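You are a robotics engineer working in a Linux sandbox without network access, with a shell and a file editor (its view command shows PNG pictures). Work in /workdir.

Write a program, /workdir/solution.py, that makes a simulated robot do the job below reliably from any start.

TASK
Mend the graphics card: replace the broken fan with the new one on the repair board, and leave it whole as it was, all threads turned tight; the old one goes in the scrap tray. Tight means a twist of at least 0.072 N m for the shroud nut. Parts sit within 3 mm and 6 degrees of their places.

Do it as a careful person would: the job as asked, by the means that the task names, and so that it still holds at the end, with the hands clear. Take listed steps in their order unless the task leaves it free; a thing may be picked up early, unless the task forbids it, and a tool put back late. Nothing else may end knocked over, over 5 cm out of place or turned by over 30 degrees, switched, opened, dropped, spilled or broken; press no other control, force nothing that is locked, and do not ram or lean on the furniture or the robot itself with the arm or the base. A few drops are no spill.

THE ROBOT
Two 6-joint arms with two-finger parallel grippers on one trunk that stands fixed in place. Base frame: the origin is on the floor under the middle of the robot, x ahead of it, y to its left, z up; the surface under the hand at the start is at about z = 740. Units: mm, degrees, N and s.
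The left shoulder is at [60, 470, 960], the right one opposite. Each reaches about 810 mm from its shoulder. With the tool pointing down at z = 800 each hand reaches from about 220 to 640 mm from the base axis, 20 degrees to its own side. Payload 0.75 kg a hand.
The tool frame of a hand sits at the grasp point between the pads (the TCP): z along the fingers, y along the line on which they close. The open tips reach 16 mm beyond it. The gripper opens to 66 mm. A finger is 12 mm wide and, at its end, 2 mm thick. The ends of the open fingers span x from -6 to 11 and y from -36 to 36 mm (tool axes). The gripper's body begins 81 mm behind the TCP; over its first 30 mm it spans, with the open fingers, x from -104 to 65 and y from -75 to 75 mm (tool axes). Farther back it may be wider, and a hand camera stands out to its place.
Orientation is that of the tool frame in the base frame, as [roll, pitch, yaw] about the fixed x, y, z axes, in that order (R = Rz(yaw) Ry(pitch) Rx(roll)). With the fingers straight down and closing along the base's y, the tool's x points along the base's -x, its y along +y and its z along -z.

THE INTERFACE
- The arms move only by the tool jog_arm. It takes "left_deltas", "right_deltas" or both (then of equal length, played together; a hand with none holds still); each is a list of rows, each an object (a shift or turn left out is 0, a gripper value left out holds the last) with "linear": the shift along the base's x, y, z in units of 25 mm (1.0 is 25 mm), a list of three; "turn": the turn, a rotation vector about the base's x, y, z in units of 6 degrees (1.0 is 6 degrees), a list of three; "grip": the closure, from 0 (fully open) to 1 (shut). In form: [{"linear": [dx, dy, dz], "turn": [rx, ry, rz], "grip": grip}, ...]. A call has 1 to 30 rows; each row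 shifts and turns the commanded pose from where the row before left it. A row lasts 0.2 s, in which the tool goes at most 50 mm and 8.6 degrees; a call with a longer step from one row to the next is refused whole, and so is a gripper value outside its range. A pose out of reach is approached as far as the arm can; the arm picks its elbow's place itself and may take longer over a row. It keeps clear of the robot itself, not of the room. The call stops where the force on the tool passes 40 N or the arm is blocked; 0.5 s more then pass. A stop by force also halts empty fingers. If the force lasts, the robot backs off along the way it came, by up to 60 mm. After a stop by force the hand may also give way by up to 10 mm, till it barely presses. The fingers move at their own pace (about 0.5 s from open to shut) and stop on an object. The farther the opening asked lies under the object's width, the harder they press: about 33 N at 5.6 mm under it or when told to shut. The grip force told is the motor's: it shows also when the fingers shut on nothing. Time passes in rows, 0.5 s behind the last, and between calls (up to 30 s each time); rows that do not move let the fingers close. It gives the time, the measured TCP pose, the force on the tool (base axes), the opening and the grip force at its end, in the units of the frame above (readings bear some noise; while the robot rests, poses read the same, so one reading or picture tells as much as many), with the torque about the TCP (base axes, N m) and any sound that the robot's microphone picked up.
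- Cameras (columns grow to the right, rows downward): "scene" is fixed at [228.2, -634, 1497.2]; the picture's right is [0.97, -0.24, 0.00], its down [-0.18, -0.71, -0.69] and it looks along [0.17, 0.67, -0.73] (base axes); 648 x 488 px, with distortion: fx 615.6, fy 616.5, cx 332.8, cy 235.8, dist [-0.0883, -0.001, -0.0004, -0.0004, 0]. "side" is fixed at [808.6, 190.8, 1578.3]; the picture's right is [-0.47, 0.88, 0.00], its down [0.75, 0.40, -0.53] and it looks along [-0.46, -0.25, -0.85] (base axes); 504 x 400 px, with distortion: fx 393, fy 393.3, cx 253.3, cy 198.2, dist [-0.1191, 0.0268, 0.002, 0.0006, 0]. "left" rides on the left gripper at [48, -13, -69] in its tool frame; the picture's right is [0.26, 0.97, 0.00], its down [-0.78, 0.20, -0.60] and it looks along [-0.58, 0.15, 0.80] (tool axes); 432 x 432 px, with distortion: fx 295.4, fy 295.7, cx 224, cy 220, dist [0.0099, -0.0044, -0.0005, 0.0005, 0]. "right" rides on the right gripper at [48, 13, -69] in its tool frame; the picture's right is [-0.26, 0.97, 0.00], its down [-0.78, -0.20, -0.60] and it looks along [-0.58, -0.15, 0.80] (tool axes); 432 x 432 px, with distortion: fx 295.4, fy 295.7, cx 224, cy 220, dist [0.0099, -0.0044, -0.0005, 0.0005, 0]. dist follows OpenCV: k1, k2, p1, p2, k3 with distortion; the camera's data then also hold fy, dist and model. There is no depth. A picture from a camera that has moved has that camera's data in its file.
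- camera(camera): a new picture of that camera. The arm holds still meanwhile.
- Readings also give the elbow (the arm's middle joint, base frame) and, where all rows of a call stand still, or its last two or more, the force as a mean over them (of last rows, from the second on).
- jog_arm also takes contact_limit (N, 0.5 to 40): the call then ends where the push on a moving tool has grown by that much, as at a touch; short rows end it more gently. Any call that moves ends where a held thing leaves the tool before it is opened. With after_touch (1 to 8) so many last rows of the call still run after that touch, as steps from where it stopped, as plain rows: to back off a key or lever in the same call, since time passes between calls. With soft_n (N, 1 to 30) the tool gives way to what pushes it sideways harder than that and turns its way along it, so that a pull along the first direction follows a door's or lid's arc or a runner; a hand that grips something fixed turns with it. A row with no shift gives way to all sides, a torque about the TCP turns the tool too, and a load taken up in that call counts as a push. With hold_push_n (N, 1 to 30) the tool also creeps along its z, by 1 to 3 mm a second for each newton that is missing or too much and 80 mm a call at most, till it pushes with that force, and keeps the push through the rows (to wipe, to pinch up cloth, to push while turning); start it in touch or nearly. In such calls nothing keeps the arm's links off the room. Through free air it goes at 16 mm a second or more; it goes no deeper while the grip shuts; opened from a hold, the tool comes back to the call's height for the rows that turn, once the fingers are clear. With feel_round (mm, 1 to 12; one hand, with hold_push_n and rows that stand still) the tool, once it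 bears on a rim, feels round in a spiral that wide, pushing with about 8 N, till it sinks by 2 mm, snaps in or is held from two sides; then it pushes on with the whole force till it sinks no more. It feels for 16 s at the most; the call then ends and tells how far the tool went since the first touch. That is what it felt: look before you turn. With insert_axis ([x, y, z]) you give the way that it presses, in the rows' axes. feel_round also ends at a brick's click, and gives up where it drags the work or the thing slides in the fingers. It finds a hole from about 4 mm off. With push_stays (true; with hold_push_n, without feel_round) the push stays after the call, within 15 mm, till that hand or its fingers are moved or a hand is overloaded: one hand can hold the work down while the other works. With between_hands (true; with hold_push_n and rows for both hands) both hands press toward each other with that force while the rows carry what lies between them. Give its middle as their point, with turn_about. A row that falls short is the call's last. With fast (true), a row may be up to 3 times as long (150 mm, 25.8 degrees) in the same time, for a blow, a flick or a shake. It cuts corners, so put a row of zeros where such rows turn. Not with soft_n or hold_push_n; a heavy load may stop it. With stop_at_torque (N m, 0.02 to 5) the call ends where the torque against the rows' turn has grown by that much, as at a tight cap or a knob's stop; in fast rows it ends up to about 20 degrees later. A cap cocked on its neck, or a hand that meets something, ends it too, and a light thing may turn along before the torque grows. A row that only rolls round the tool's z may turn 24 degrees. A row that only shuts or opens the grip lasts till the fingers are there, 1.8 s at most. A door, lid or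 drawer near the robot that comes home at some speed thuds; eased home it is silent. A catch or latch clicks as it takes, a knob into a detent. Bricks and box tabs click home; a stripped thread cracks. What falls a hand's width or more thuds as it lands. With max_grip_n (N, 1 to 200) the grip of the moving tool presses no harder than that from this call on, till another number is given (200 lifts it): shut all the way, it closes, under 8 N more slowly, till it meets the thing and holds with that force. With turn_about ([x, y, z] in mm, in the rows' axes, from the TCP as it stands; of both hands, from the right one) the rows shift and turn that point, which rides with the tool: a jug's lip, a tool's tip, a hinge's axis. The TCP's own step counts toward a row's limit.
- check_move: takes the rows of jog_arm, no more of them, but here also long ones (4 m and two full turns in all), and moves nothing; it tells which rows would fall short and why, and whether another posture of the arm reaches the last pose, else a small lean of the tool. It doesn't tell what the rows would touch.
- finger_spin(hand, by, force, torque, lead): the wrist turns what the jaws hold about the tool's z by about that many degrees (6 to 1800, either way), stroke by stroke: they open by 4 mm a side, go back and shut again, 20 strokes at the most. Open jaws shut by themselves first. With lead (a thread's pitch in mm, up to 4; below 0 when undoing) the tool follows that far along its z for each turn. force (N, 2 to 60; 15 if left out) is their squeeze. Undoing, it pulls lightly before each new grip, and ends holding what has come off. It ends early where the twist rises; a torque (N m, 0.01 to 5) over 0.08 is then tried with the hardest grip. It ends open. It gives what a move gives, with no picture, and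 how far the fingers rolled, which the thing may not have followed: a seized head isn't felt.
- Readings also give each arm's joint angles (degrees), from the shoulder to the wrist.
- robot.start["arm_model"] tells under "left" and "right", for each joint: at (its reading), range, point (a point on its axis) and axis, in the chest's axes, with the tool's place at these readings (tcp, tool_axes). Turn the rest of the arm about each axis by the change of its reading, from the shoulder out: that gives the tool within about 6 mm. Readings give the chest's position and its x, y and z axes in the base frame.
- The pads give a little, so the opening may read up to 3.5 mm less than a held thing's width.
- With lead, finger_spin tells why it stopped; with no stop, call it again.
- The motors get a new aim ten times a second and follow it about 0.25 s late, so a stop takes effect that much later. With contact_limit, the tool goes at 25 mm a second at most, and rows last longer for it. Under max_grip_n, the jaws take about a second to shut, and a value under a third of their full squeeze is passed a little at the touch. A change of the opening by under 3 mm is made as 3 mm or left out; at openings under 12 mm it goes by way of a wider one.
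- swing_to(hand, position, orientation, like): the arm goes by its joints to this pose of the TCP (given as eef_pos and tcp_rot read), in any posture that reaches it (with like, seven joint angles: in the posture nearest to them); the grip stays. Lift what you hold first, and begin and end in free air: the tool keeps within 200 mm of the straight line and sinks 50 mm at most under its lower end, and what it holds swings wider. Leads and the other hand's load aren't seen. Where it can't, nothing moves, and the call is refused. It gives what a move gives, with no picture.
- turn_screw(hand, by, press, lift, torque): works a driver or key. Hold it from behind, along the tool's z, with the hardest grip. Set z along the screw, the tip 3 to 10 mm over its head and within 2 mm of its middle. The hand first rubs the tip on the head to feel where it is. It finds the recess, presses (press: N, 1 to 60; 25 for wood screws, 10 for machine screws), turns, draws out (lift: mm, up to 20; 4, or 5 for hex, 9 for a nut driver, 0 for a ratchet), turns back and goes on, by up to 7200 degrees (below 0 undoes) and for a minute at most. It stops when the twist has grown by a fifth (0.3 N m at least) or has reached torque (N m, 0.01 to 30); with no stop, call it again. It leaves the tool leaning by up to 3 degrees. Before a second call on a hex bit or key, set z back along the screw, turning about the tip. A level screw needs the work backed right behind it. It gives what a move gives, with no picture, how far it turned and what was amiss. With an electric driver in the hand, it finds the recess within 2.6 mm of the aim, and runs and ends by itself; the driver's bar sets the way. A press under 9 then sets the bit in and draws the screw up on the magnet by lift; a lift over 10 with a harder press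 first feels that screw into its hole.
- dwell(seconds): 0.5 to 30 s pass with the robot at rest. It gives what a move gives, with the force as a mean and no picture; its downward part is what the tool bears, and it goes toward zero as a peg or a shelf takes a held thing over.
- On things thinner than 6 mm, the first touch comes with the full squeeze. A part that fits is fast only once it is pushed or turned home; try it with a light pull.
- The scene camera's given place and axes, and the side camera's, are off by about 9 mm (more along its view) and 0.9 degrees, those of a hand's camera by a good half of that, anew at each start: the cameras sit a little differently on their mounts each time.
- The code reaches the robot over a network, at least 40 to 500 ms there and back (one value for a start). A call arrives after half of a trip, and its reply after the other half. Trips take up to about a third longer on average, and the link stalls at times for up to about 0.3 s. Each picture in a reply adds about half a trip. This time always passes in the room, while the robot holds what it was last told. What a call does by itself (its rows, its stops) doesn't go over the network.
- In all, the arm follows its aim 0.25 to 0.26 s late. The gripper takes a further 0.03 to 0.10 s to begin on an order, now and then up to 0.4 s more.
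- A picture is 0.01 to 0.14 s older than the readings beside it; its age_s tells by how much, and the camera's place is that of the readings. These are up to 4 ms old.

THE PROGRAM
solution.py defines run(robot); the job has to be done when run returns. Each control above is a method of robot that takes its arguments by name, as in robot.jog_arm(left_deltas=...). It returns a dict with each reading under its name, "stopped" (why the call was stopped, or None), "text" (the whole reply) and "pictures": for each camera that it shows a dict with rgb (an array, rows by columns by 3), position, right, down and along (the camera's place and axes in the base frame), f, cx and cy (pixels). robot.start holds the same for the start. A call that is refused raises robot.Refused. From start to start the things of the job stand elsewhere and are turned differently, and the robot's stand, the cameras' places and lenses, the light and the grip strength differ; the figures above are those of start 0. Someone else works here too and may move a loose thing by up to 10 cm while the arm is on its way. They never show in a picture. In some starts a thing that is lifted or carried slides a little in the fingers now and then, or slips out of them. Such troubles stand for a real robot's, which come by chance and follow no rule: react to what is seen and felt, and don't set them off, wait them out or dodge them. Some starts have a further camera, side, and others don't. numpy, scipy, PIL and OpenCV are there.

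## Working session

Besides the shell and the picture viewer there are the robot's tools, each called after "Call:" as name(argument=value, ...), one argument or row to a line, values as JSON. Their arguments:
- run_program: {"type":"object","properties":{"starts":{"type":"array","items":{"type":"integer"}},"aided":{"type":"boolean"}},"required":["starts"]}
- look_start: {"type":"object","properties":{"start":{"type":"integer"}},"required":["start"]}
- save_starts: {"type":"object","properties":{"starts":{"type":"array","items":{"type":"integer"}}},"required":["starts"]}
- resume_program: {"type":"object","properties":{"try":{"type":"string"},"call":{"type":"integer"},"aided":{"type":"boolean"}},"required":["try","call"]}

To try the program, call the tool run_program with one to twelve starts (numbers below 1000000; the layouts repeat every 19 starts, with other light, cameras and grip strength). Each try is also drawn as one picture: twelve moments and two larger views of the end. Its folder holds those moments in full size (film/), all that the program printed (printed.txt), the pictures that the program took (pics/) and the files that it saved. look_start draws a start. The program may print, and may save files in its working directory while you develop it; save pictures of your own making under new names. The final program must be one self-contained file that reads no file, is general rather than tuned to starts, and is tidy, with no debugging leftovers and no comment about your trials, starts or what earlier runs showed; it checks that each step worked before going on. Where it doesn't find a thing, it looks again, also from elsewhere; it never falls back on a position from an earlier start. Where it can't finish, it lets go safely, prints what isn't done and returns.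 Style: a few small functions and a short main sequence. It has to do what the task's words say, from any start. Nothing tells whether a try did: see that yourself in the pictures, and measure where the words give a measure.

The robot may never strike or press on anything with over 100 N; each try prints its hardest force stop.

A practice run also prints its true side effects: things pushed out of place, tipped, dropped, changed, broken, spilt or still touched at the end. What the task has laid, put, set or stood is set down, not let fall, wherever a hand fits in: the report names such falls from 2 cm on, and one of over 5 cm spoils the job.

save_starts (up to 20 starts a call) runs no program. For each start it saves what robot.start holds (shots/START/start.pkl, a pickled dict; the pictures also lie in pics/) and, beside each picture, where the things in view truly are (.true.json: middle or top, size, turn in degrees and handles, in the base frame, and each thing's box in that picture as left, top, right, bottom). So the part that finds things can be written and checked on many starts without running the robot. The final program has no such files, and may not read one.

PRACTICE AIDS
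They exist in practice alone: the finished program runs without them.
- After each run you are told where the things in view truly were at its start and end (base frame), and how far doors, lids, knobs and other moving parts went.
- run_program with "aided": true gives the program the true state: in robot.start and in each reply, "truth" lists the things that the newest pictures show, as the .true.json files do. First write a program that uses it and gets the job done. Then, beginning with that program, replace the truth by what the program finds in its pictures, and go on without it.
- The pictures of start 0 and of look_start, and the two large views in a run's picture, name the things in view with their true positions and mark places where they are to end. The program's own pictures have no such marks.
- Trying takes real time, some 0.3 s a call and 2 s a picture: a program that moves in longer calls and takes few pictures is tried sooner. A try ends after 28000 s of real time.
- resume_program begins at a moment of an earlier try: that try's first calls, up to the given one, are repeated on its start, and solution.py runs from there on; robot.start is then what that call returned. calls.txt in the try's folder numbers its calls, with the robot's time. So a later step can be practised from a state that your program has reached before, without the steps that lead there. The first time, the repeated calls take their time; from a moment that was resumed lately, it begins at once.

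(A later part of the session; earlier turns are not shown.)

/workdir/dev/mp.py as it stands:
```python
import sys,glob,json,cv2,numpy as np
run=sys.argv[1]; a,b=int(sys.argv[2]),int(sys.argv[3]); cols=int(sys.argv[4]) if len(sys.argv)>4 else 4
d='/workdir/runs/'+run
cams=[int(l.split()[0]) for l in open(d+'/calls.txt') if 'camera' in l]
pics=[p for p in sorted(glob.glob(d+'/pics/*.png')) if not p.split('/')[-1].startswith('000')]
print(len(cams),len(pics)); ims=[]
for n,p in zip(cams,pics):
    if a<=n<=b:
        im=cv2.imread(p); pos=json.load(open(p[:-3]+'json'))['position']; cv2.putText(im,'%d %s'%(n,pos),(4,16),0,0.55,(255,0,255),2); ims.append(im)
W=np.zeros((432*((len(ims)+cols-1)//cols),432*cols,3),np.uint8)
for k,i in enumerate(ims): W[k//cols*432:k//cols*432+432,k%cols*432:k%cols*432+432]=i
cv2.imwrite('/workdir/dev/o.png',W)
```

Call:
run_program(
  starts=[237,246,247,248,249,250,251,252,253,254,255,256],
  aided=true,
)

```text
start 237: the program ran to its end; ended at 940 s after 633 calls; force stops 0; side effects: none; picture: runs/045_start237/film.png
truly, at the start (base frame, mm): fan shroud middle [343.0, 22.0, 783.0], turned -90.0 degrees; fan middle [365.0, 238.0, 754.0], turned -73.0 degrees; fan middle [343.0, -9.0, 780.0], turned -90.0 degrees; shroud nut middle [343.0, 91.0, 799.0], turned -90.0 degrees; shroud nut middle [343.0, -47.0, 799.0], turned -90.0 degrees; broken fan middle [343.0, 53.0, 780.0], turned -90.0 degrees; scrap tray top [403.0, -213.0, 752.0], turned -90.0 degrees; scrap tray middle [403.0, -213.0, 760.0], turned -90.0 degrees; graphics card middle [339.0, 23.0, 777.0], turned -90.0 degrees; repair board middle [363.0, 22.0, 752.0], turned -90.0 degrees; graphics card leaflet middle [687.0, 28.0, 873.0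], turned -81.0 degrees
truly, at the end (base frame, mm): fan shroud middle [343.0, 22.0, 783.0], turned -90.0 degrees; fan middle [342.0, 53.0, 780.0], turned -90.0 degrees; fan middle [342.0, -9.0, 780.0], turned -90.0 degrees; shroud nut middle [343.0, 91.0, 799.0], turned 173.0 degrees; shroud nut middle [343.0, -47.0, 799.0], turned -117.0 degrees; broken fan middle [404.0, -209.0, 758.0], turned -90.0 degrees; scrap tray top [403.0, -213.0, 752.0], turned -90.0 degrees; scrap tray middle [403.0, -213.0, 760.0], turned -90.0 degrees; graphics card middle [339.0, 23.0, 777.0], turned -90.0 degrees; repair board middle [363.0, 22.0, 752.0], turned -90.0 degrees; yellow plug middle [512.0, -677.0, 745.0], turned -90.0 degrees

start 246: the program ran to its end; ended at 1066 s after 659 calls; force stops 0; side effects: none; picture: runs/045_start246/film.png
truly, at the start (base frame, mm): fan shroud middle [393.0, 72.0, 783.0], turned -90.0 degrees; fan middle [398.0, 269.0, 754.0], turned -97.0 degrees; fan middle [393.0, 41.0, 780.0], turned -90.0 degrees; shroud nut middle [393.0, 141.0, 799.0], turned -90.0 degrees; shroud nut middle [393.0, 3.0, 799.0], turned -90.0 degrees; broken fan middle [393.0, 103.0, 780.0], turned -90.0 degrees; scrap tray top [453.0, -163.0, 752.0], turned -90.0 degrees; scrap tray middle [453.0, -163.0, 760.0], turned -90.0 degrees; graphics card middle [389.0, 73.0, 777.0], turned -90.0 degrees; repair board middle [413.0, 72.0, 752.0], turned -90.0 degrees; graphics card leaflet middle [697.0, 120.0, 873.0], turned -86.0 degrees
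truly, at the end (base frame, mm): fan shroud middle [392.0, 72.0, 783.0], turned -90.0 degrees; fan middle [392.0, 104.0, 780.0], turned -90.0 degrees; fan middle [392.0, 42.0, 780.0], turned -90.0 degrees; shroud nut middle [392.0, 142.0, 799.0], turned 170.0 degrees; shroud nut middle [392.0, 4.0, 799.0], turned -176.0 degrees; broken fan middle [453.0, -160.0, 758.0], turned -90.0 degrees; scrap tray top [453.0, -163.0, 752.0], turned -90.0 degrees; scrap tray middle [453.0, -163.0, 760.0], turned -90.0 degrees; graphics card middle [388.0, 74.0, 777.0], turned -90.0 degrees; repair board middle [413.0, 72.0, 752.0], turned -90.0 degrees; graphics card leaflet middle [697.0, 120.0, 873.0], turned -86.0 degrees

start 247: the program ran to its end; ended at 950 s after 630 calls; force stops 0; side effects: none; picture: runs/045_start247/film.png
truly, at the start (base frame, mm): fan shroud middle [443.0, -28.0, 783.0], turned -90.0 degrees; fan middle [350.0, 172.0, 754.0], turned 0.0 degrees; fan middle [443.0, -59.0, 780.0], turned -90.0 degrees; shroud nut middle [443.0, 41.0, 799.0], turned -90.0 degrees; shroud nut middle [443.0, -97.0, 799.0], turned -90.0 degrees; broken fan middle [443.0, 3.0, 780.0], turned -90.0 degrees; scrap tray top [503.0, -263.0, 752.0], turned -90.0 degrees; graphics card middle [439.0, -27.0, 777.0], turned -90.0 degrees; repair board middle [463.0, -28.0, 752.0], turned -90.0 degrees; scrap tray middle [503.0, -263.0, 760.0], turned -90.0 degrees
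truly, at the end (base frame, mm): fan shroud middle [443.0, -28.0, 783.0], turned -91.0 degrees; fan middle [444.0, 3.0, 780.0], turned 0.0 degrees; fan middle [443.0, -59.0, 780.0], turned -90.0 degrees; shroud nut middle [443.0, 41.0, 799.0], turned 174.0 degrees; shroud nut middle [443.0, -97.0, 799.0], turned -92.0 degrees; broken fan middle [504.0, -261.0, 758.0], turned -90.0 degrees; scrap tray top [503.0, -263.0, 752.0], turned -90.0 degrees; scrap tray middle [503.0, -263.0, 760.0], turned -90.0 degrees; graphics card middle [439.0, -27.0, 777.0], turned -90.0 degrees; repair board middle [463.0, -28.0, 752.0], turned -90.0 degrees; graphics card leaflet middle [744.0, 26.0, 873.0], turned -86.0 degrees; yellow plug middle [613.0, -727.0, 745.0], turned -90.0 degrees

start 248: the program ran to its end; ended at 1121 s after 646 calls; force stops 0; side effects: none; picture: runs/045_start248/film.png
truly, at the start (base frame, mm): fan shroud middle [393.0, -28.0, 783.0], turned -90.0 degrees; fan middle [314.0, 160.0, 754.0], turned 169.0 degrees; fan middle [393.0, -59.0, 780.0], turned -90.0 degrees; shroud nut middle [393.0, 41.0, 799.0], turned -90.0 degrees; shroud nut middle [393.0, -97.0, 799.0], turned -90.0 degrees; broken fan middle [393.0, 3.0, 780.0], turned -90.0 degrees; scrap tray top [453.0, -263.0, 752.0], turned -90.0 degrees; graphics card middle [389.0, -27.0, 777.0], turned -90.0 degrees; repair board middle [413.0, -28.0, 752.0], turned -90.0 degrees; scrap tray middle [453.0, -263.0, 760.0], turned -90.0 degrees; graphics card leaflet middle [756.0, 48.0, 873.0], turned -90.0 degrees
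truly, at the end (base frame, mm): fan shroud middle [392.0, -27.0, 783.0], turned -90.0 degrees; fan middle [392.0, 3.0, 780.0], turned 180.0 degrees; fan middle [392.0, -59.0, 780.0], turned -90.0 degrees; shroud nut middle [392.0, 41.0, 799.0], turned 169.0 degrees; shroud nut middle [392.0, -97.0, 799.0], turned -113.0 degrees; broken fan middle [454.0, -262.0, 758.0], turned -90.0 degrees; scrap tray top [453.0, -263.0, 752.0], turned -90.0 degrees; scrap tray middle [453.0, -263.0, 760.0], turned -90.0 degrees; graphics card middle [388.0, -27.0, 777.0], turned -90.0 degrees; repair board middle [413.0, -28.0, 752.0], turned -90.0 degrees; yellow plug middle [562.0, -727.0, 745.0], turned -90.0 degrees

start 249: the program ran to its end; ended at 1078 s after 617 calls; force stops 0; side effects: none; picture: runs/045_start249/film.png
truly, at the start (base frame, mm): fan shroud middle [343.0, -128.0, 783.0], turned -90.0 degrees; fan middle [296.0, 137.0, 754.0], turned -26.0 degrees; fan middle [343.0, -159.0, 780.0], turned -90.0 degrees; shroud nut middle [343.0, -59.0, 799.0], turned -90.0 degrees; shroud nut middle [343.0, -197.0, 799.0], turned -90.0 degrees; broken fan middle [343.0, -97.0, 780.0], turned -90.0 degrees; scrap tray top [403.0, -363.0, 752.0], turned -90.0 degrees; graphics card middle [339.0, -127.0, 777.0], turned -90.0 degrees; repair board middle [363.0, -128.0, 752.0], turned -90.0 degrees; scrap tray middle [403.0, -363.0, 760.0], turned -90.0 degrees; graphics card leaflet middle [658.0, -157.0, 873.0], turned -86.0 degrees
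truly, at the end (base frame, mm): fan shroud middle [343.0, -129.0, 783.0], turned -90.0 degrees; fan middle [343.0, -98.0, 780.0], turned 0.0 degrees; fan middle [343.0, -161.0, 780.0], turned -90.0 degrees; shroud nut middle [343.0, -60.0, 799.0], turned -117.0 degrees; shroud nut middle [342.0, -198.0, 799.0], turned -129.0 degrees; broken fan middle [402.0, -364.0, 758.0], turned -90.0 degrees; scrap tray top [403.0, -364.0, 752.0], turned -90.0 degrees; scrap tray middle [403.0, -364.0, 760.0], turned -90.0 degrees; graphics card middle [339.0, -128.0, 777.0], turned -90.0 degrees; repair board middle [363.0, -129.0, 752.0], turned -90.0 degrees; yellow plug middle [512.0, -827.0, 745.0], turned -90.0 degrees; graphics card leaflet middle [658.0, -157.0, 873.0], turned -86.0 degrees

start 250: the program ran to its end; ended at 1200 s after 663 calls; force stops 0; side effects: none; picture: runs/045_start250/film.png
truly, at the start (base frame, mm): fan shroud middle [443.0, -28.0, 783.0], turned -90.0 degrees; fan middle [371.0, 229.0, 754.0], turned -86.0 degrees; fan middle [443.0, -59.0, 780.0], turned -90.0 degrees; shroud nut middle [443.0, 41.0, 799.0], turned -90.0 degrees; shroud nut middle [443.0, -97.0, 799.0], turned -90.0 degrees; broken fan middle [443.0, 3.0, 780.0], turned -90.0 degrees; scrap tray top [503.0, -263.0, 752.0], turned -90.0 degrees; graphics card middle [439.0, -27.0, 777.0], turned -90.0 degrees; repair board middle [463.0, -28.0, 752.0], turned -90.0 degrees; scrap tray middle [503.0, -263.0, 760.0], turned -90.0 degrees
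truly, at the end (base frame, mm): fan shroud middle [443.0, -26.0, 783.0], turned -89.0 degrees; fan middle [442.0, 4.0, 780.0], turned -90.0 degrees; fan middle [442.0, -59.0, 780.0], turned -90.0 degrees; shroud nut middle [443.0, 42.0, 799.0], turned 140.0 degrees; shroud nut middle [443.0, -96.0, 799.0], turned -107.0 degrees; broken fan middle [505.0, -261.0, 758.0], turned -90.0 degrees; scrap tray top [503.0, -262.0, 752.0], turned -90.0 degrees; scrap tray middle [503.0, -262.0, 760.0], turned -90.0 degrees; graphics card middle [439.0, -26.0, 777.0], turned -90.0 degrees; repair board middle [463.0, -27.0, 752.0], turned -90.0 degrees; yellow plug middle [612.0, -727.0, 745.0], turned -90.0 degrees

start 251: the program ran to its end; ended at 1186 s after 528 calls; force stops 0; side effects: none; picture: runs/045_start251/film.png
truly, at the start (base frame, mm): fan shroud middle [393.0, 72.0, 783.0], turned -90.0 degrees; fan middle [391.0, 295.0, 754.0], turned 53.0 degrees; fan middle [393.0, 41.0, 780.0], turned -90.0 degrees; shroud nut middle [393.0, 141.0, 799.0], turned -90.0 degrees; shroud nut middle [393.0, 3.0, 799.0], turned -90.0 degrees; broken fan middle [393.0, 103.0, 780.0], turned -90.0 degrees; scrap tray top [453.0, -163.0, 752.0], turned -90.0 degrees; graphics card middle [389.0, 73.0, 777.0], turned -90.0 degrees; repair board middle [413.0, 72.0, 752.0], turned -90.0 degrees; scrap tray middle [453.0, -163.0, 760.0], turned -90.0 degrees; graphics card leaflet middle [729.0, -24.0, 873.0], turned -79.0 degrees
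truly, at the end (base frame, mm): fan shroud middle [487.0, 169.0, 754.0], turned -90.0 degrees; fan middle [392.0, 111.0, 784.0], turned 85.0 degrees; fan middle [393.0, 42.0, 780.0], turned -90.0 degrees; shroud nut middle [392.0, 198.0, 758.0], turned 167.0 degrees; shroud nut middle [467.0, 57.0, 758.0], turned -170.0 degrees; broken fan middle [456.0, -161.0, 758.0], turned -90.0 degrees; scrap tray top [453.0, -163.0, 752.0], turned -90.0 degrees; scrap tray middle [453.0, -163.0, 760.0], turned -90.0 degrees; graphics card middle [389.0, 73.0, 777.0], turned -90.0 degrees; repair board middle [413.0, 72.0, 752.0], turned -90.0 degrees; graphics card leaflet middle [729.0, -24.0, 873.0], turned -79.0 degrees
the left arm was held up # 353
the new fan is nowhere to be seen # 388
the new fan is nowhere to be seen # 421
the new fan is nowhere to be seen # 454
the new fan is nowhere to be seen # 489
the new fan is nowhere to be seen # 524
not done: install new fan # 524
not done: install shroud # 527
not done: fasten left nut # 527
not done: fasten right nut # 527

start 252: the program ran to its end; ended at 1240 s after 677 calls; force stops 0; side effects: none; picture: runs/045_start252/film.png
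truly, at the start (base frame, mm): fan shroud middle [393.0, 22.0, 783.0], turned -90.0 degrees; fan middle [391.0, 253.0, 754.0], turned 130.0 degrees; fan middle [393.0, -9.0, 780.0], turned -90.0 degrees; shroud nut middle [393.0, 91.0, 799.0], turned -90.0 degrees; shroud nut middle [393.0, -47.0, 799.0], turned -90.0 degrees; broken fan middle [393.0, 53.0, 780.0], turned -90.0 degrees; scrap tray top [453.0, -213.0, 752.0], turned -90.0 degrees; graphics card middle [389.0, 23.0, 777.0], turned -90.0 degrees; scrap tray middle [453.0, -213.0, 760.0], turned -90.0 degrees; repair board middle [413.0, 22.0, 752.0], turned -90.0 degrees
truly, at the end (base frame, mm): fan shroud middle [392.0, 21.0, 783.0], turned -90.0 degrees; fan middle [392.0, 53.0, 780.0], turned 90.0 degrees; fan middle [392.0, -10.0, 780.0], turned -90.0 degrees; shroud nut middle [393.0, 91.0, 799.0], turned 162.0 degrees; shroud nut middle [392.0, -47.0, 799.0], turned -115.0 degrees; broken fan middle [453.0, -212.0, 758.0], turned -91.0 degrees; scrap tray top [453.0, -213.0, 752.0], turned -90.0 degrees; scrap tray middle [453.0, -213.0, 760.0], turned -90.0 degrees; graphics card middle [389.0, 23.0, 777.0], turned -90.0 degrees; repair board middle [413.0, 22.0, 752.0], turned -90.0 degrees
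the shroud is not where it was # 355
the left arm was held up # 372

start 253: the program ran to its end; ended at 889 s after 595 calls; force stops 0; side effects: none; picture: runs/045_start253/film.png
truly, at the start (base frame, mm): fan shroud middle [393.0, -78.0, 783.0], turned -90.0 degrees; fan middle [419.0, 149.0, 754.0], turned 145.0 degrees; fan middle [393.0, -109.0, 780.0], turned -90.0 degrees; shroud nut middle [393.0, -9.0, 799.0], turned -90.0 degrees; shroud nut middle [393.0, -147.0, 799.0], turned -90.0 degrees; broken fan middle [393.0, -47.0, 780.0], turned -90.0 degrees; scrap tray top [453.0, -313.0, 752.0], turned -90.0 degrees; graphics card middle [389.0, -77.0, 777.0], turned -90.0 degrees; repair board middle [413.0, -78.0, 752.0], turned -90.0 degrees; scrap tray middle [453.0, -313.0, 760.0], turned -90.0 degrees; graphics card leaflet middle [730.0, 15.0, 873.0], turned -104.0 degrees
truly, at the end (base frame, mm): fan shroud middle [393.0, -79.0, 783.0], turned -90.0 degrees; fan middle [394.0, -48.0, 780.0], turned 180.0 degrees; fan middle [394.0, -110.0, 780.0], turned -90.0 degrees; shroud nut middle [393.0, -9.0, 799.0], turned -113.0 degrees; shroud nut middle [393.0, -147.0, 799.0], turned -121.0 degrees; broken fan middle [453.0, -313.0, 758.0], turned -89.0 degrees; scrap tray top [453.0, -313.0, 752.0], turned -90.0 degrees; scrap tray middle [453.0, -313.0, 760.0], turned -90.0 degrees; graphics card middle [389.0, -77.0, 777.0], turned -90.0 degrees; repair board middle [413.0, -78.0, 752.0], turned -90.0 degrees; graphics card leaflet middle [730.0, 15.0, 873.0], turned -104.0 degrees; yellow plug middle [562.0, -777.0, 745.0], turned -90.0 degrees

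start 254: the program ran to its end; ended at 1062 s after 642 calls; force stops 0; side effects: none; picture: runs/045_start254/film.png
truly, at the start (base frame, mm): fan shroud middle [393.0, 72.0, 783.0], turned -90.0 degrees; fan middle [348.0, 295.0, 754.0], turned -71.0 degrees; fan middle [393.0, 41.0, 780.0], turned -90.0 degrees; shroud nut middle [393.0, 141.0, 799.0], turned -90.0 degrees; shroud nut middle [393.0, 3.0, 799.0], turned -90.0 degrees; broken fan middle [393.0, 103.0, 780.0], turned -90.0 degrees; scrap tray top [453.0, -163.0, 752.0], turned -90.0 degrees; graphics card middle [389.0, 73.0, 777.0], turned -90.0 degrees; repair board middle [413.0, 72.0, 752.0], turned -90.0 degrees; scrap tray middle [453.0, -163.0, 760.0], turned -90.0 degrees
truly, at the end (base frame, mm): fan shroud middle [393.0, 71.0, 783.0], turned -90.0 degrees; fan middle [392.0, 104.0, 780.0], turned -90.0 degrees; fan middle [392.0, 41.0, 780.0], turned -90.0 degrees; shroud nut middle [393.0, 141.0, 799.0], turned 153.0 degrees; shroud nut middle [393.0, 3.0, 799.0], turned -172.0 degrees; broken fan middle [455.0, -162.0, 758.0], turned -90.0 degrees; scrap tray top [453.0, -163.0, 752.0], turned -90.0 degrees; scrap tray middle [453.0, -163.0, 760.0], turned -90.0 degrees; graphics card middle [389.0, 73.0, 777.0], turned -90.0 degrees; repair board middle [413.0, 72.0, 752.0], turned -90.0 degrees; yellow plug middle [562.0, -627.0, 745.0], turned -90.0 degrees

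start 255: the program ran to its end; ended at 961 s after 597 calls; force stops 0; side effects: none; picture: runs/045_start255/film.png
truly, at the start (base frame, mm): fan shroud middle [343.0, -128.0, 783.0], turned -90.0 degrees; fan middle [292.0, 160.0, 754.0], turned -15.0 degrees; fan middle [343.0, -159.0, 780.0], turned -90.0 degrees; shroud nut middle [343.0, -59.0, 799.0], turned -90.0 degrees; shroud nut middle [343.0, -197.0, 799.0], turned -90.0 degrees; broken fan middle [343.0, -97.0, 780.0], turned -90.0 degrees; scrap tray top [403.0, -363.0, 752.0], turned -90.0 degrees; graphics card middle [339.0, -127.0, 777.0], turned -90.0 degrees; repair board middle [363.0, -128.0, 752.0], turned -90.0 degrees; scrap tray middle [403.0, -363.0, 760.0], turned -90.0 degrees; graphics card leaflet middle [683.0, -17.0, 873.0], turned -90.0 degrees
truly, at the end (base frame, mm): fan shroud middle [344.0, -127.0, 783.0], turned -90.0 degrees; fan middle [343.0, -96.0, 780.0], turned 0.0 degrees; fan middle [344.0, -158.0, 780.0], turned -90.0 degrees; shroud nut middle [344.0, -59.0, 799.0], turned -117.0 degrees; shroud nut middle [344.0, -197.0, 799.0], turned -112.0 degrees; broken fan middle [402.0, -363.0, 758.0], turned -90.0 degrees; scrap tray top [403.0, -363.0, 752.0], turned -90.0 degrees; scrap tray middle [403.0, -363.0, 760.0], turned -90.0 degrees; graphics card middle [340.0, -127.0, 777.0], turned -90.0 degrees; repair board middle [363.0, -128.0, 752.0], turned -90.0 degrees; graphics card leaflet middle [683.0, -17.0, 873.0], turned -90.0 degrees; yellow plug middle [512.0, -827.0, 745.0], turned -90.0 degrees

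start 256: the program ran to its end; ended at 1002 s after 614 calls; force stops 0; side effects: none; picture: runs/045_start256/film.png
truly, at the start (base frame, mm): fan shroud middle [343.0, 22.0, 783.0], turned -90.0 degrees; fan middle [365.0, 238.0, 754.0], turned -73.0 degrees; fan middle [343.0, -9.0, 780.0], turned -90.0 degrees; shroud nut middle [343.0, 91.0, 799.0], turned -90.0 degrees; shroud nut middle [343.0, -47.0, 799.0], turned -90.0 degrees; broken fan middle [343.0, 53.0, 780.0], turned -90.0 degrees; scrap tray top [403.0, -213.0, 752.0], turned -90.0 degrees; scrap tray middle [403.0, -213.0, 760.0], turned -90.0 degrees; graphics card middle [339.0, 23.0, 777.0], turned -90.0 degrees; repair board middle [363.0, 22.0, 752.0], turned -90.0 degrees; graphics card leaflet middle [687.0, 28.0, 873.0], turned -81.0 degrees
truly, at the end (base frame, mm): fan shroud middle [343.0, 21.0, 783.0], turned -90.0 degrees; fan middle [342.0, 52.0, 780.0], turned -90.0 degrees; fan middle [342.0, -10.0, 780.0], turned -90.0 degrees; shroud nut middle [343.0, 91.0, 799.0], turned 171.0 degrees; shroud nut middle [342.0, -47.0, 799.0], turned -113.0 degrees; broken fan middle [406.0, -210.0, 758.0], turned -90.0 degrees; scrap tray top [403.0, -213.0, 752.0], turned -90.0 degrees; scrap tray middle [403.0, -213.0, 760.0], turned -90.0 degrees; graphics card middle [339.0, 23.0, 777.0], turned -90.0 degrees; repair board middle [363.0, 22.0, 752.0], turned -90.0 degrees; yellow plug middle [512.0, -677.0, 745.0], turned -90.0 degrees
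```

```bash
cd /workdir && awk '/STEP 6/,/# 425/' runs/045_start251/log.txt | cut -c1-260 | head -70; python3 dev/mp.py 045_start251 318 366 5
```

```text
STEP 6 install new fan # 334 t 476.8 cpu 52
  choose new fan 16 ('left', 0, 0, 0, 'cramped', 0)
  choose new fan 32 ('left', 0, 0, 0, 'cramped', 0)
  locate left # 338 True 181 0.81 1 jump [ 0.11 -0.69 -0.82  0.04  0.03 -0.12]
  refit new fan # 338 0.83 by [-0.81 -0.3  -0.02  0.14 -0.04  0.09] at [ -1.91 222.11  -0.58] [(391, 295, 754, 53, 0), (393, 42, 780, -90, 0)]
  locate left # 341 True 71 0.89 1 jump [-0.38  0.08  0.16  0.02  0.03  0.01]
  refit new fan # 341 0.81 by [ 0.43 -0.55 -0.19 -0.13 -0.01  0.21] at [ -1.9  221.41  -0.77] [(391, 295, 754, 53, 0), (393, 42, 780, -90, 0)]
  locate left # 344 False 0 0.00 7 jump [0. 0. 0. 0. 0. 0.]
  refit new fan # 344 0.71 by [-1.18  0.57 -0.59 -0.15  0.37 -0.19] at [ -2.5  222.58  -1.36] [(391, 295, 754, 53, 0), (393, 42, 780, -90, 0)]
  held  new fan # 347 0.73 by [-0.04 -0.66  0.25 -0.51 -0.19  0.32] [(393, 294, 754, 53, 0), (393, 42, 780, -90, 0)]
  tips new fan 3.5 sank [ 1.7  -1.14  0.75]
  held  new fan # 350 0.83 by [ 0.   -0.01 -0.05 -0.1   0.16 -0.  ] [(394, 293, 790, 53, 1), (393, 42, 780, -90, 0)]
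  locate left # 350 True 94 0.90 1 jump [-0.08 -0.13 -0.04  0.05  0.07  0.  ]
  # 353 jog_arm {} ['stopped in row 5 (left hand): the held thing left the tool; the commanded pose is now the measured one']
  HELD [-0.28 27.78 83.41] (3, 25) [0.27 0.3  1.01]
the left arm was held up # 353
  refit new fan # 360 0.55 by [ 0.52 -0.26 -0.09  2.21  0.18  0.57] at [-0.51 37.7  25.91] [(392, 111, 784, 85, 9), (393, 42, 780, -90, 0)]
  refit new fan # 363 0.72 by [-0.6  -2.72 -0.97  5.69  0.73  0.26] at [ 0.16 35.34 25.03] [(392, 111, 784, 85, 9), (393, 42, 780, -90, 0)]
  refit new fan # 365 0.60 by [-2.33  4.16  1.93  2.23  0.65 -0.26] at [-1.81 39.47 27.39] [(392, 111, 784, 85, 9), (393, 42, 780, -90, 0)]
  refit new fan # 368 0.46 by [ 0.13  0.61  0.91 -0.05 -0.03 -0.25] at [-5.67  5.53  0.91] [(392, 111, 784, 85, 9), (393, 42, 780, -90, 0)]
  refit new fan # 371 0.58 by [0.14 0.12 1.07 0.99 0.18 1.25] at [-0.85 37.1  27.07] [(392, 111, 784, 85, 9), (393, 42, 780, -90, 0)]
  refit new fan # 373 0.52 by [ 0.01  1.38  2.45  3.05 -0.06 -0.56] at [-0.74 38.44 29.54] [(392, 111, 784, 85, 9), (393, 42, 780, -90, 0)]
  refit new fan # 376 0.51 by [ 1.05 -0.6   0.24  0.74 -0.24  3.47] at [ 1.93 17.23  0.24] [(392, 111, 784, 85, 9), (393, 42, 780, -90, 0)]
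  refit new fan # 376 0.82 by [-0.56 -2.64 -0.9   6.47  0.52  0.38] at [ 0.21 35.42 25.1 ] [(392, 111, 784, 85, 9), (393, 42, 780, -90, 0)]
  refit new fan # 378 0.60 by [-1.54  4.06  2.73  1.4   0.19 -0.17] at [-0.99 39.25 28.29] [(392, 111, 784, 85, 9), (393, 42, 780, -90, 0)]
the new fan is nowhere to be seen # 388
  refit new fan # 395 0.56 by [ 0.07  0.86  0.48  2.82 -0.03  0.19] at [-0.86 38.85 26.48] [(392, 111, 784, 85, 9), (393, 42, 780, -90, 0)]
  refit new fan # 398 0.74 by [ 0.1  -3.17 -0.94  6.18  0.76  0.2 ] at [-1.17 35.83 25.06] [(392, 111, 784, 85, 9), (393, 42, 780, -90, 0)]
  refit new fan # 400 0.60 by [-1.74  4.43  2.54  1.5   0.82  0.06] at [-2.52 40.09 28.09] [(392, 111, 784, 85, 9), (393, 42, 780, -90, 0)]
  refit new fan # 406 0.54 by [0.34 0.07 0.91 1.02 0.33 0.79] at [-0.66 37.04 26.91] [(392, 111, 784, 85, 9), (393, 42, 780, -90, 0)]
  refit new fan # 406 0.48 by [ 1.28 -0.17  0.64  0.04  0.23  1.95] at [-2.74  6.72 26.64] [(392, 111, 784, 85, 9), (393, 42, 780, -90, 0)]
  refit new fan # 409 0.49 by [ 0.51 -0.54  0.13  0.64 -0.15  3.2 ] at [ 0.41 17.38  0.13] [(392, 111, 784, 85, 9), (393, 42, 780, -90, 0)]
  refit new fan # 409 0.81 by [ 0.02 -3.42 -1.    6.62  0.78  0.11] at [-1.28 35.59 25.  ] [(392, 111, 784, 85, 9), (393, 42, 780, -90, 0)]
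  refit new fan # 409 0.49 by [ 1.3  -0.39 -0.17 -0.04 -0.2   0.41] at [-3.74  7.5  25.83] [(392, 111, 784, 85, 9), (393, 42, 780, -90, 0)]
  refit new fan # 411 0.64 by [-0.72  4.55  2.66  2.25  0.79 -0.62] at [-1.6  39.85 28.18] [(392, 111, 784, 85, 9), (393, 42, 780, -90, 0)]
the new fan is nowhere to be seen # 421
  refit new fan # 428 0.49 by [ 0.48 -0.19 -0.35  1.95  0.04  0.3 ] at [-0.54 37.77 25.65] [(392, 111, 784, 85, 9), (393, 42, 780, -90, 0)]
  refit new fan # 431 0.74 by [ 0.15 -3.17 -1.32  6.13  0.55  0.21] at [-0.12 35.83 24.68] [(392, 111, 784, 85, 9), (393, 42, 780, -90, 0)]
  refit new fan # 433 0.62 by [-2.23  4.39  3.3   1.8  -0.33 -0.26] at [-1.98 40.   28.45] [(392, 111, 784, 85, 9), (393, 42, 780, -90, 0)]
  refit new fan # 439 0.56 by [0.09 0.29 0.9  0.99 0.19 1.22] at [-0.89 37.28 26.9 ] [(392, 111, 784, 85, 9), (393, 42, 780, -90, 0)]
  refit new fan # 442 0.50 by [ 0.42 -0.82  0.48  0.81 -0.32  3.41] at [ 1.27 17.12  0.48] [(392, 111, 784, 85, 9), (393, 42, 780, -90, 0)]
  refit new fan # 442 0.85 by [-0.13 -3.   -0.95  6.83  0.8   0.22] at [-0.39 35.02 25.05] [(392, 111, 784, 85, 9), (393, 42, 780, -90, 0)]
  refit new fan # 444 0.58 by [-1.68  4.41  2.53  1.07  0.14 -0.3 ] at [-1.69 39.22 28.11] [(392, 111, 784, 85, 9), (393, 42, 780, -90, 0)]
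the new fan is nowhere to be seen # 454
  refit new fan # 461 0.49 by [ 1.57 -0.74  1.25 -0.15  0.11  1.57] at [-0.43 -1.74  1.25] [(392, 111, 784, 85, 9), (393, 42, 780, -90, 0)]
  refit new fan # 461 0.56 by [ 0.43 -0.14  0.82  2.06  0.25  0.42] at [-1.58 38.83 26.82] [(392, 111, 784, 85, 9), (393, 42, 780, -90, 0)]
  refit new fan # 464 0.74 by [-0.06 -2.88 -1.5   5.88  0.76  0.1 ] at [-0.31 35.14 24.5 ] [(392, 111, 784, 85, 9), (393, 42, 780, -90, 0)]
  refit new fan # 466 0.57 by [-2.41  4.95  3.05  1.54 -0.4   0.63] at [-2.27 39.93 28.08] [(392, 111, 784, 85, 9), (393, 42, 780, -90, 0)]
  refit new fan # 472 0.58 by [ 0.24 -0.05  1.46  0.97  0.27  0.67] at [-0.77 36.93 27.46] [(392, 111, 784, 85, 9), (393, 42, 780, -90, 0)]
  refit new fan # 474 0.59 by [-0.01  1.72  2.66  3.53 -0.39 -0.13] at [-0.64 38.6  30.14] [(392, 111, 784, 85, 9), (393, 42, 780, -90, 0)]
  refit new fan # 477 0.78 by [-0.51 -3.11 -1.16  6.51  0.71  0.33] at [-0.78 35.94 24.84] [(392, 111, 784, 85, 9), (393, 42, 780, -90, 0)]
  refit new fan # 479 0.56 by [-1.37  4.33  3.82  0.65 -0.34  0.07] at [-1.78 39.91 29.14] [(392, 111, 784, 85, 9), (393, 42, 780, -90, 0)]
  refit new fan # 485 0.45 by [-0.35 -1.03  0.41  0.75 -0.58  0.39] at [ 1.22 32.93 26.41] [(392, 111, 784, 85, 9), (393, 42, 780, -90, 0)]
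  refit new fan # 489 0.46 by [-0.83  0.85  0.53  0.16 -0.46 -0.11] at [ 7.17 63.85  0.53] [(392, 111, 784, 85, 9), (393, 42, 780, -90, 0)]
  refit new fan # 489 0.48 by [-0.66 -0.14 -0.17 -0.2  -0.31 -0.29] at [ 8.43 24.64 25.83] [(392, 111, 784, 85, 9), (393, 42, 780, -90, 0)]
the new fan is nowhere to be seen # 489
  refit new fan # 496 0.58 by [-0.27  0.36  0.68  2.18  0.04  0.3 ] at [-1.24 38.38 26.68] [(392, 111, 784, 85, 9), (393, 42, 780, -90, 0)]
  refit new fan # 498 0.61 by [0.25 0.6  2.87 3.26 0.23 0.18] at [-0.95 38.84 29.57] [(392, 111, 784, 85, 9), (393, 42, 780, -90, 0)]
  refit new fan # 501 0.74 by [-0.37 -3.12 -0.9   6.38  0.55  0.41] at [ 0.36 35.92 25.1 ] [(392, 111, 784, 85, 9), (393, 42, 780, -90, 0)]
  refit new fan # 503 0.56 by [-2.02  3.61  1.59  1.43 -0.87  0.63] at [-1.37 39.48 27.11] [(392, 111, 784, 85, 9), (393, 42, 780, -90, 0)]
  refit new fan # 509 0.55 by [-0.19  0.17  1.5   0.69  0.09  0.99] at [-1.17 37.18 27.5 ] [(392, 111, 784, 85, 9), (393, 42, 780, -90, 0)]
  refit new fan # 512 0.49 by [ 0.18 -0.66  0.32  0.68 -0.12  3.39] at [ 1.06 17.31  0.32] [(392, 111, 784, 85, 9), (393, 42, 780, -90, 0)]
  refit new fan # 512 0.81 by [-0.3  -2.72 -0.96  6.15  0.72  0.24] at [-0.54 35.31 25.04] [(392, 111, 784, 85, 9), (393, 42, 780, -90, 0)]
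  refit new fan # 514 0.58 by [-1.39  3.66  2.76  1.26  1.41 -0.22] at [-1.6  38.75 28.19] [(392, 111, 784, 85, 9), (393, 42, 780, -90, 0)]
the new fan is nowhere to be seen # 524
not done: install new fan # 524
STEP 7 recover # 524 t 1171.2 cpu 577
not done: install shroud # 527
not done: fasten left nut # 527
not done: fasten right nut # 527
123 123
```

View /workdir/dev/o.png

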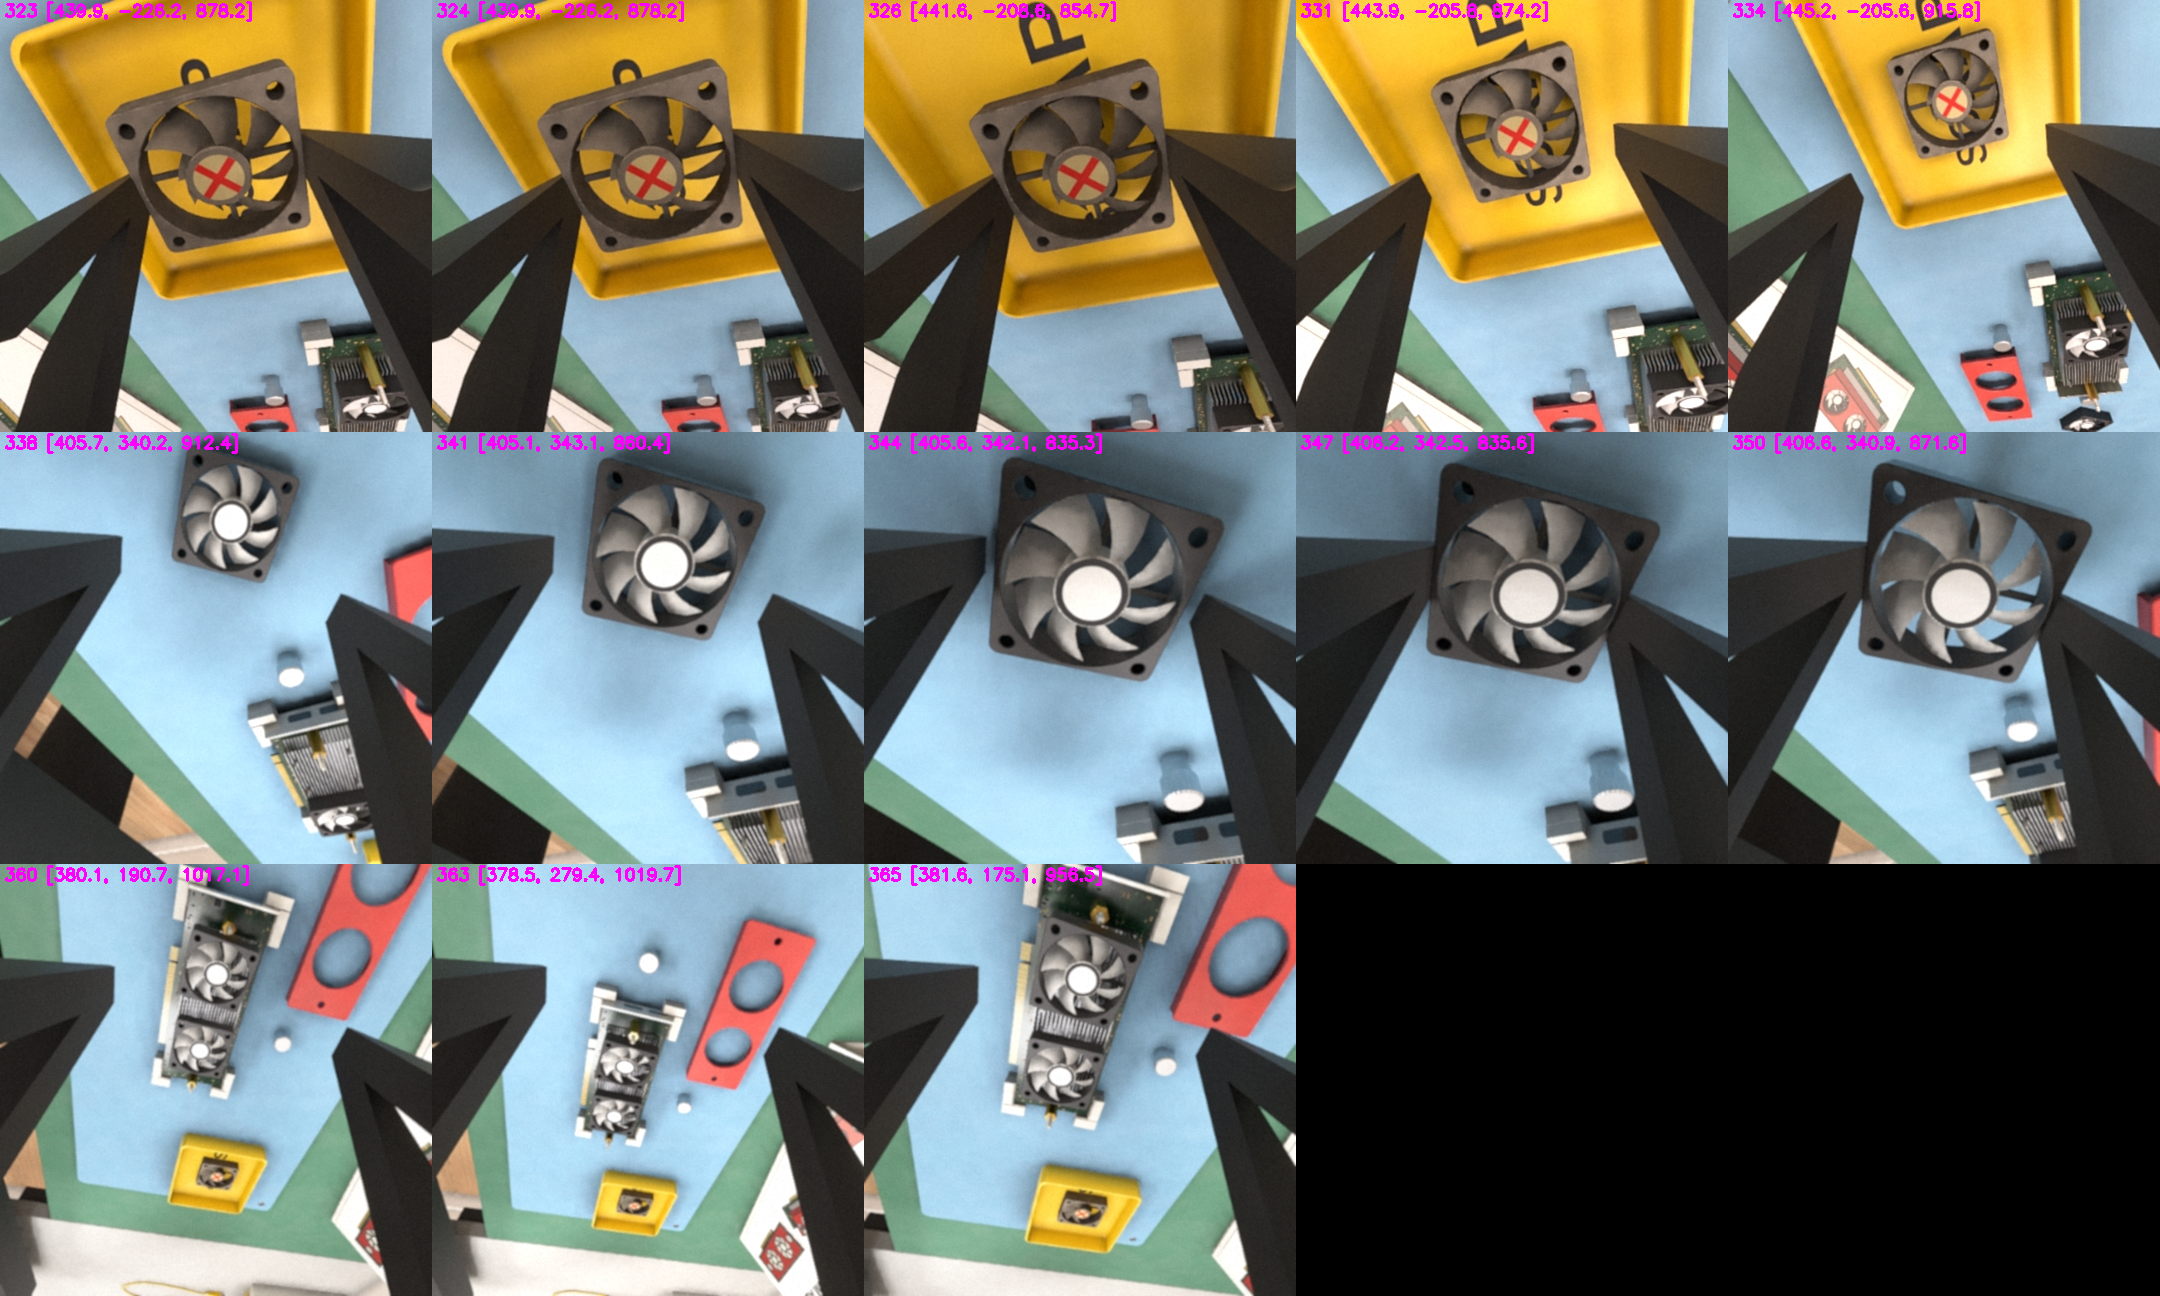

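```bash
cd /workdir && ls -d runs/0[34]*/ | wc -l; grep -H -A3 "left the tool" runs/0[2-4]*/log.txt | grep -E "left the tool" | cut -c1-140; echo; for f in $(grep -l "left the tool" runs/0[2-4]*/log.txt); do echo $f; awk '/STEP/{s=$0} /left the tool/{print "   ", s; f=1} f&&/refit/{print substr($0,1,230); f=0}' $f; done; cat dev/lib2.py | head -60
```

```text
118
runs/021_start11/log.txt:  # 436 jog_arm {'stop_at_torque': 0.08} ['stopped in row 14 (left hand): the held thing left the tool; the command
runs/021_start2/log.txt:  # 438 jog_arm {'stop_at_torque': 0.08} ['stopped in row 13 (right hand): the held thing left the tool; the command
runs/021_start2/log.txt:  # 565 jog_arm {'stop_at_torque': 0.08} ['stopped in row 15 (right hand): the held thing left the tool; the command
runs/033_start118/log.txt:  # 372 jog_arm {} ['stopped in row 6 (left hand): the held thing left the tool; the commanded pose is now the mea
runs/036_start100/log.txt:  # 698 jog_arm {} ['stopped in row 4 (left hand): the held thing left the tool; the commanded pose is now the mea
runs/036_start11/log.txt:  # 481 jog_arm {} ['stopped in row 5 (left hand): the held thing left the tool; the commanded pose is now the meas
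runs/036_start11/log.txt:  # 595 jog_arm {} ['stopped in row 3 (right hand): the held thing left the tool; the commanded pose is now the mea
runs/036_start117/log.txt:  # 543 jog_arm {} ['stopped in row 5 (right hand): the held thing left the tool; the commanded pose is now the me
runs/038_start206/log.txt:  # 340 jog_arm {} ['stopped in row 7 (right hand): the held thing left the tool; the commanded pose is now the me
runs/045_start251/log.txt:  # 353 jog_arm {} ['stopped in row 5 (left hand): the held thing left the tool; the commanded pose is now the mea

runs/021_start11/log.txt
    STEP 9 tighten left nut # 376 t 481.0 cpu 26
  refit left nut # 475 0.61 by [ 0.16  0.03 -3.8  -0.12  0.14  0.  ] at [-0.24 69.72 42.77] [(293, 41, 799, -176, 0), (293, -159, 758, -108, 0)]
runs/021_start2/log.txt
    STEP 9 tighten left nut # 378 t 556.1 cpu 31
  refit left nut # 459 0.88 by [-0.13  0.08 -3.46 -0.12 -0.01 -0.  ] at [-0.79 68.18 43.14] [(344, -58, 799, -112, 0), (342, -260, 758, -107, 0)]
    STEP 11 tighten right nut # 497 t 742.1 cpu 33
  refit right nut # 609 0.67 by [-0.12 -0.08 -3.09  0.25 -0.16 -0.  ] at [ -0.22 -69.22  42.22] [(345, -59, 799, -113, 0), (344, -197, 799, -111, 0)]
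runs/033_start118/log.txt
    STEP 7 install shroud # 347 t 506.3 cpu 33
  refit shroud # 379 1.00 by [-0.24 -0.08  0.19  0.58  0.22 -0.36] at [ 89.76 181.92   0.19] [(483, 252, 754, -91, 0)]
runs/036_start100/log.txt
    STEP 9 T left nut # 643 t 806.9 cpu 33
  refit toppled nut # 705 0.60 by [ 1.04 -0.36  1.15  0.18 -0.06 -1.79] at [-30.26  88.93   1.15] [(393, 91, 803, -141, 0), (396, -108, 758, -14, 0)]
runs/036_start11/log.txt
    STEP 6 T left nut # 386 t 474.5 cpu 29
  refit toppled nut # 489 0.62 by [ 1.33 -0.55  1.18 -0.15 -0.07  1.22] at [-30.72  88.75   1.18] [(293, 40, 803, 110, 0), (368, -99, 758, -107, 0)]
    STEP 7 T right nut # 540 t 640.2 cpu 50
  refit toppled nut # 602 0.54 by [-1.57  0.06  0.12 -0.37 -0.22 -1.99] at [ 32.92 -88.43   0.12] [(366, 41, 758, 109, 0), (294, -97, 803, -106, 0)]
runs/036_start117/log.txt
    STEP 7 T right nut # 479 t 585.2 cpu 27
  refit toppled nut # 550 0.63 by [-1.36 -0.15  0.81  0.19 -0.15 -1.18] at [-29.27 -89.65   0.81] [(441, 96, 758, -15, 0), (443, -97, 803, -11, 0)]
runs/038_start206/log.txt
    STEP 7 install shroud # 325 t 460.1 cpu 28
  refit shroud # 347 1.00 by [ 0.24 -0.66 -1.21  0.05 -0.26 -0.08] at [-89.76   6.34  -1.21] [(302, -22, 754, -90, 0)]
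runs/045_start251/log.txt
    STEP 6 install new fan # 334 t 476.8 cpu 52
  refit new fan # 360 0.55 by [ 0.52 -0.26 -0.09  2.21  0.18  0.57] at [-0.51 37.7  25.91] [(392, 111, 784, 85, 9), (393, 42, 780, -90, 0)]
exec(open('/workdir/dev/lib.py').read())
import glob,json
def pics_of(run):
    d='/workdir/runs/'+run
    cams=[int(l.split()[0]) for l in open(d+'/calls.txt') if 'camera' in l]
    pics=[p for p in sorted(glob.glob(d+'/pics/*.png'),key=lambda p:int(p.split('/')[-1].split('_')[0])) if not p.split('/')[-1].startswith('000')]
    return dict(zip(cams,pics))
def data_of(p):
    return dict(json.load(open(p[:-3]+'json')),rgb=cv2.imread(p)[:,:,::-1].copy())
NOM={s:pose((48,-13*k,-69),turn_of(np.c_[(0.26*k,0.97,0),(-0.78,0.2*k,-0.6),(-0.58,0.15*k,0.8)])) for s,k in (('left',1),('right',-1))}
def mount_of(run,side):
    ps=[p for p in pics_of(run).values() if side in p][:2]; sights=[]
    for p,w in zip(ps,(38,66)):
        sights.insert(0,(Picture(data_of(p)),lambda x: inv(NOM[side]@pose(x[:3],x[3:])),lambda eye,o=finger_outline(w):o))
    x,_,_,share=search(sights,np.zeros(6),np.diag([4,4,8,.5,.5,.5])**2)
    return NOM[side]@pose(x[:3],x[3:])
def view_over_stud(P,side,mount,h):
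    yaw=-90 if side=='left' else 90; best=None
    for y in (69,-69):
        cam=downward((0,y,h),yaw)@mount; sh=Shroud('s',flat((0,0,28)))
        f=lambda x:inv(pose(x[:3])@pose((0,y,60))@pose(turn=x[3:])@pose((0,-y,-60))@cam)
        r=search([(P,lambda x:f(x)@sh.seat,sh.shape)],np.zeros(6),np.diag([4,4,5,2,2,2])**2)
        if best is None or r[2]>best[0][2]: best=(r,f(r[0]),y)
    return best[1],best[2],best[0][3]
```

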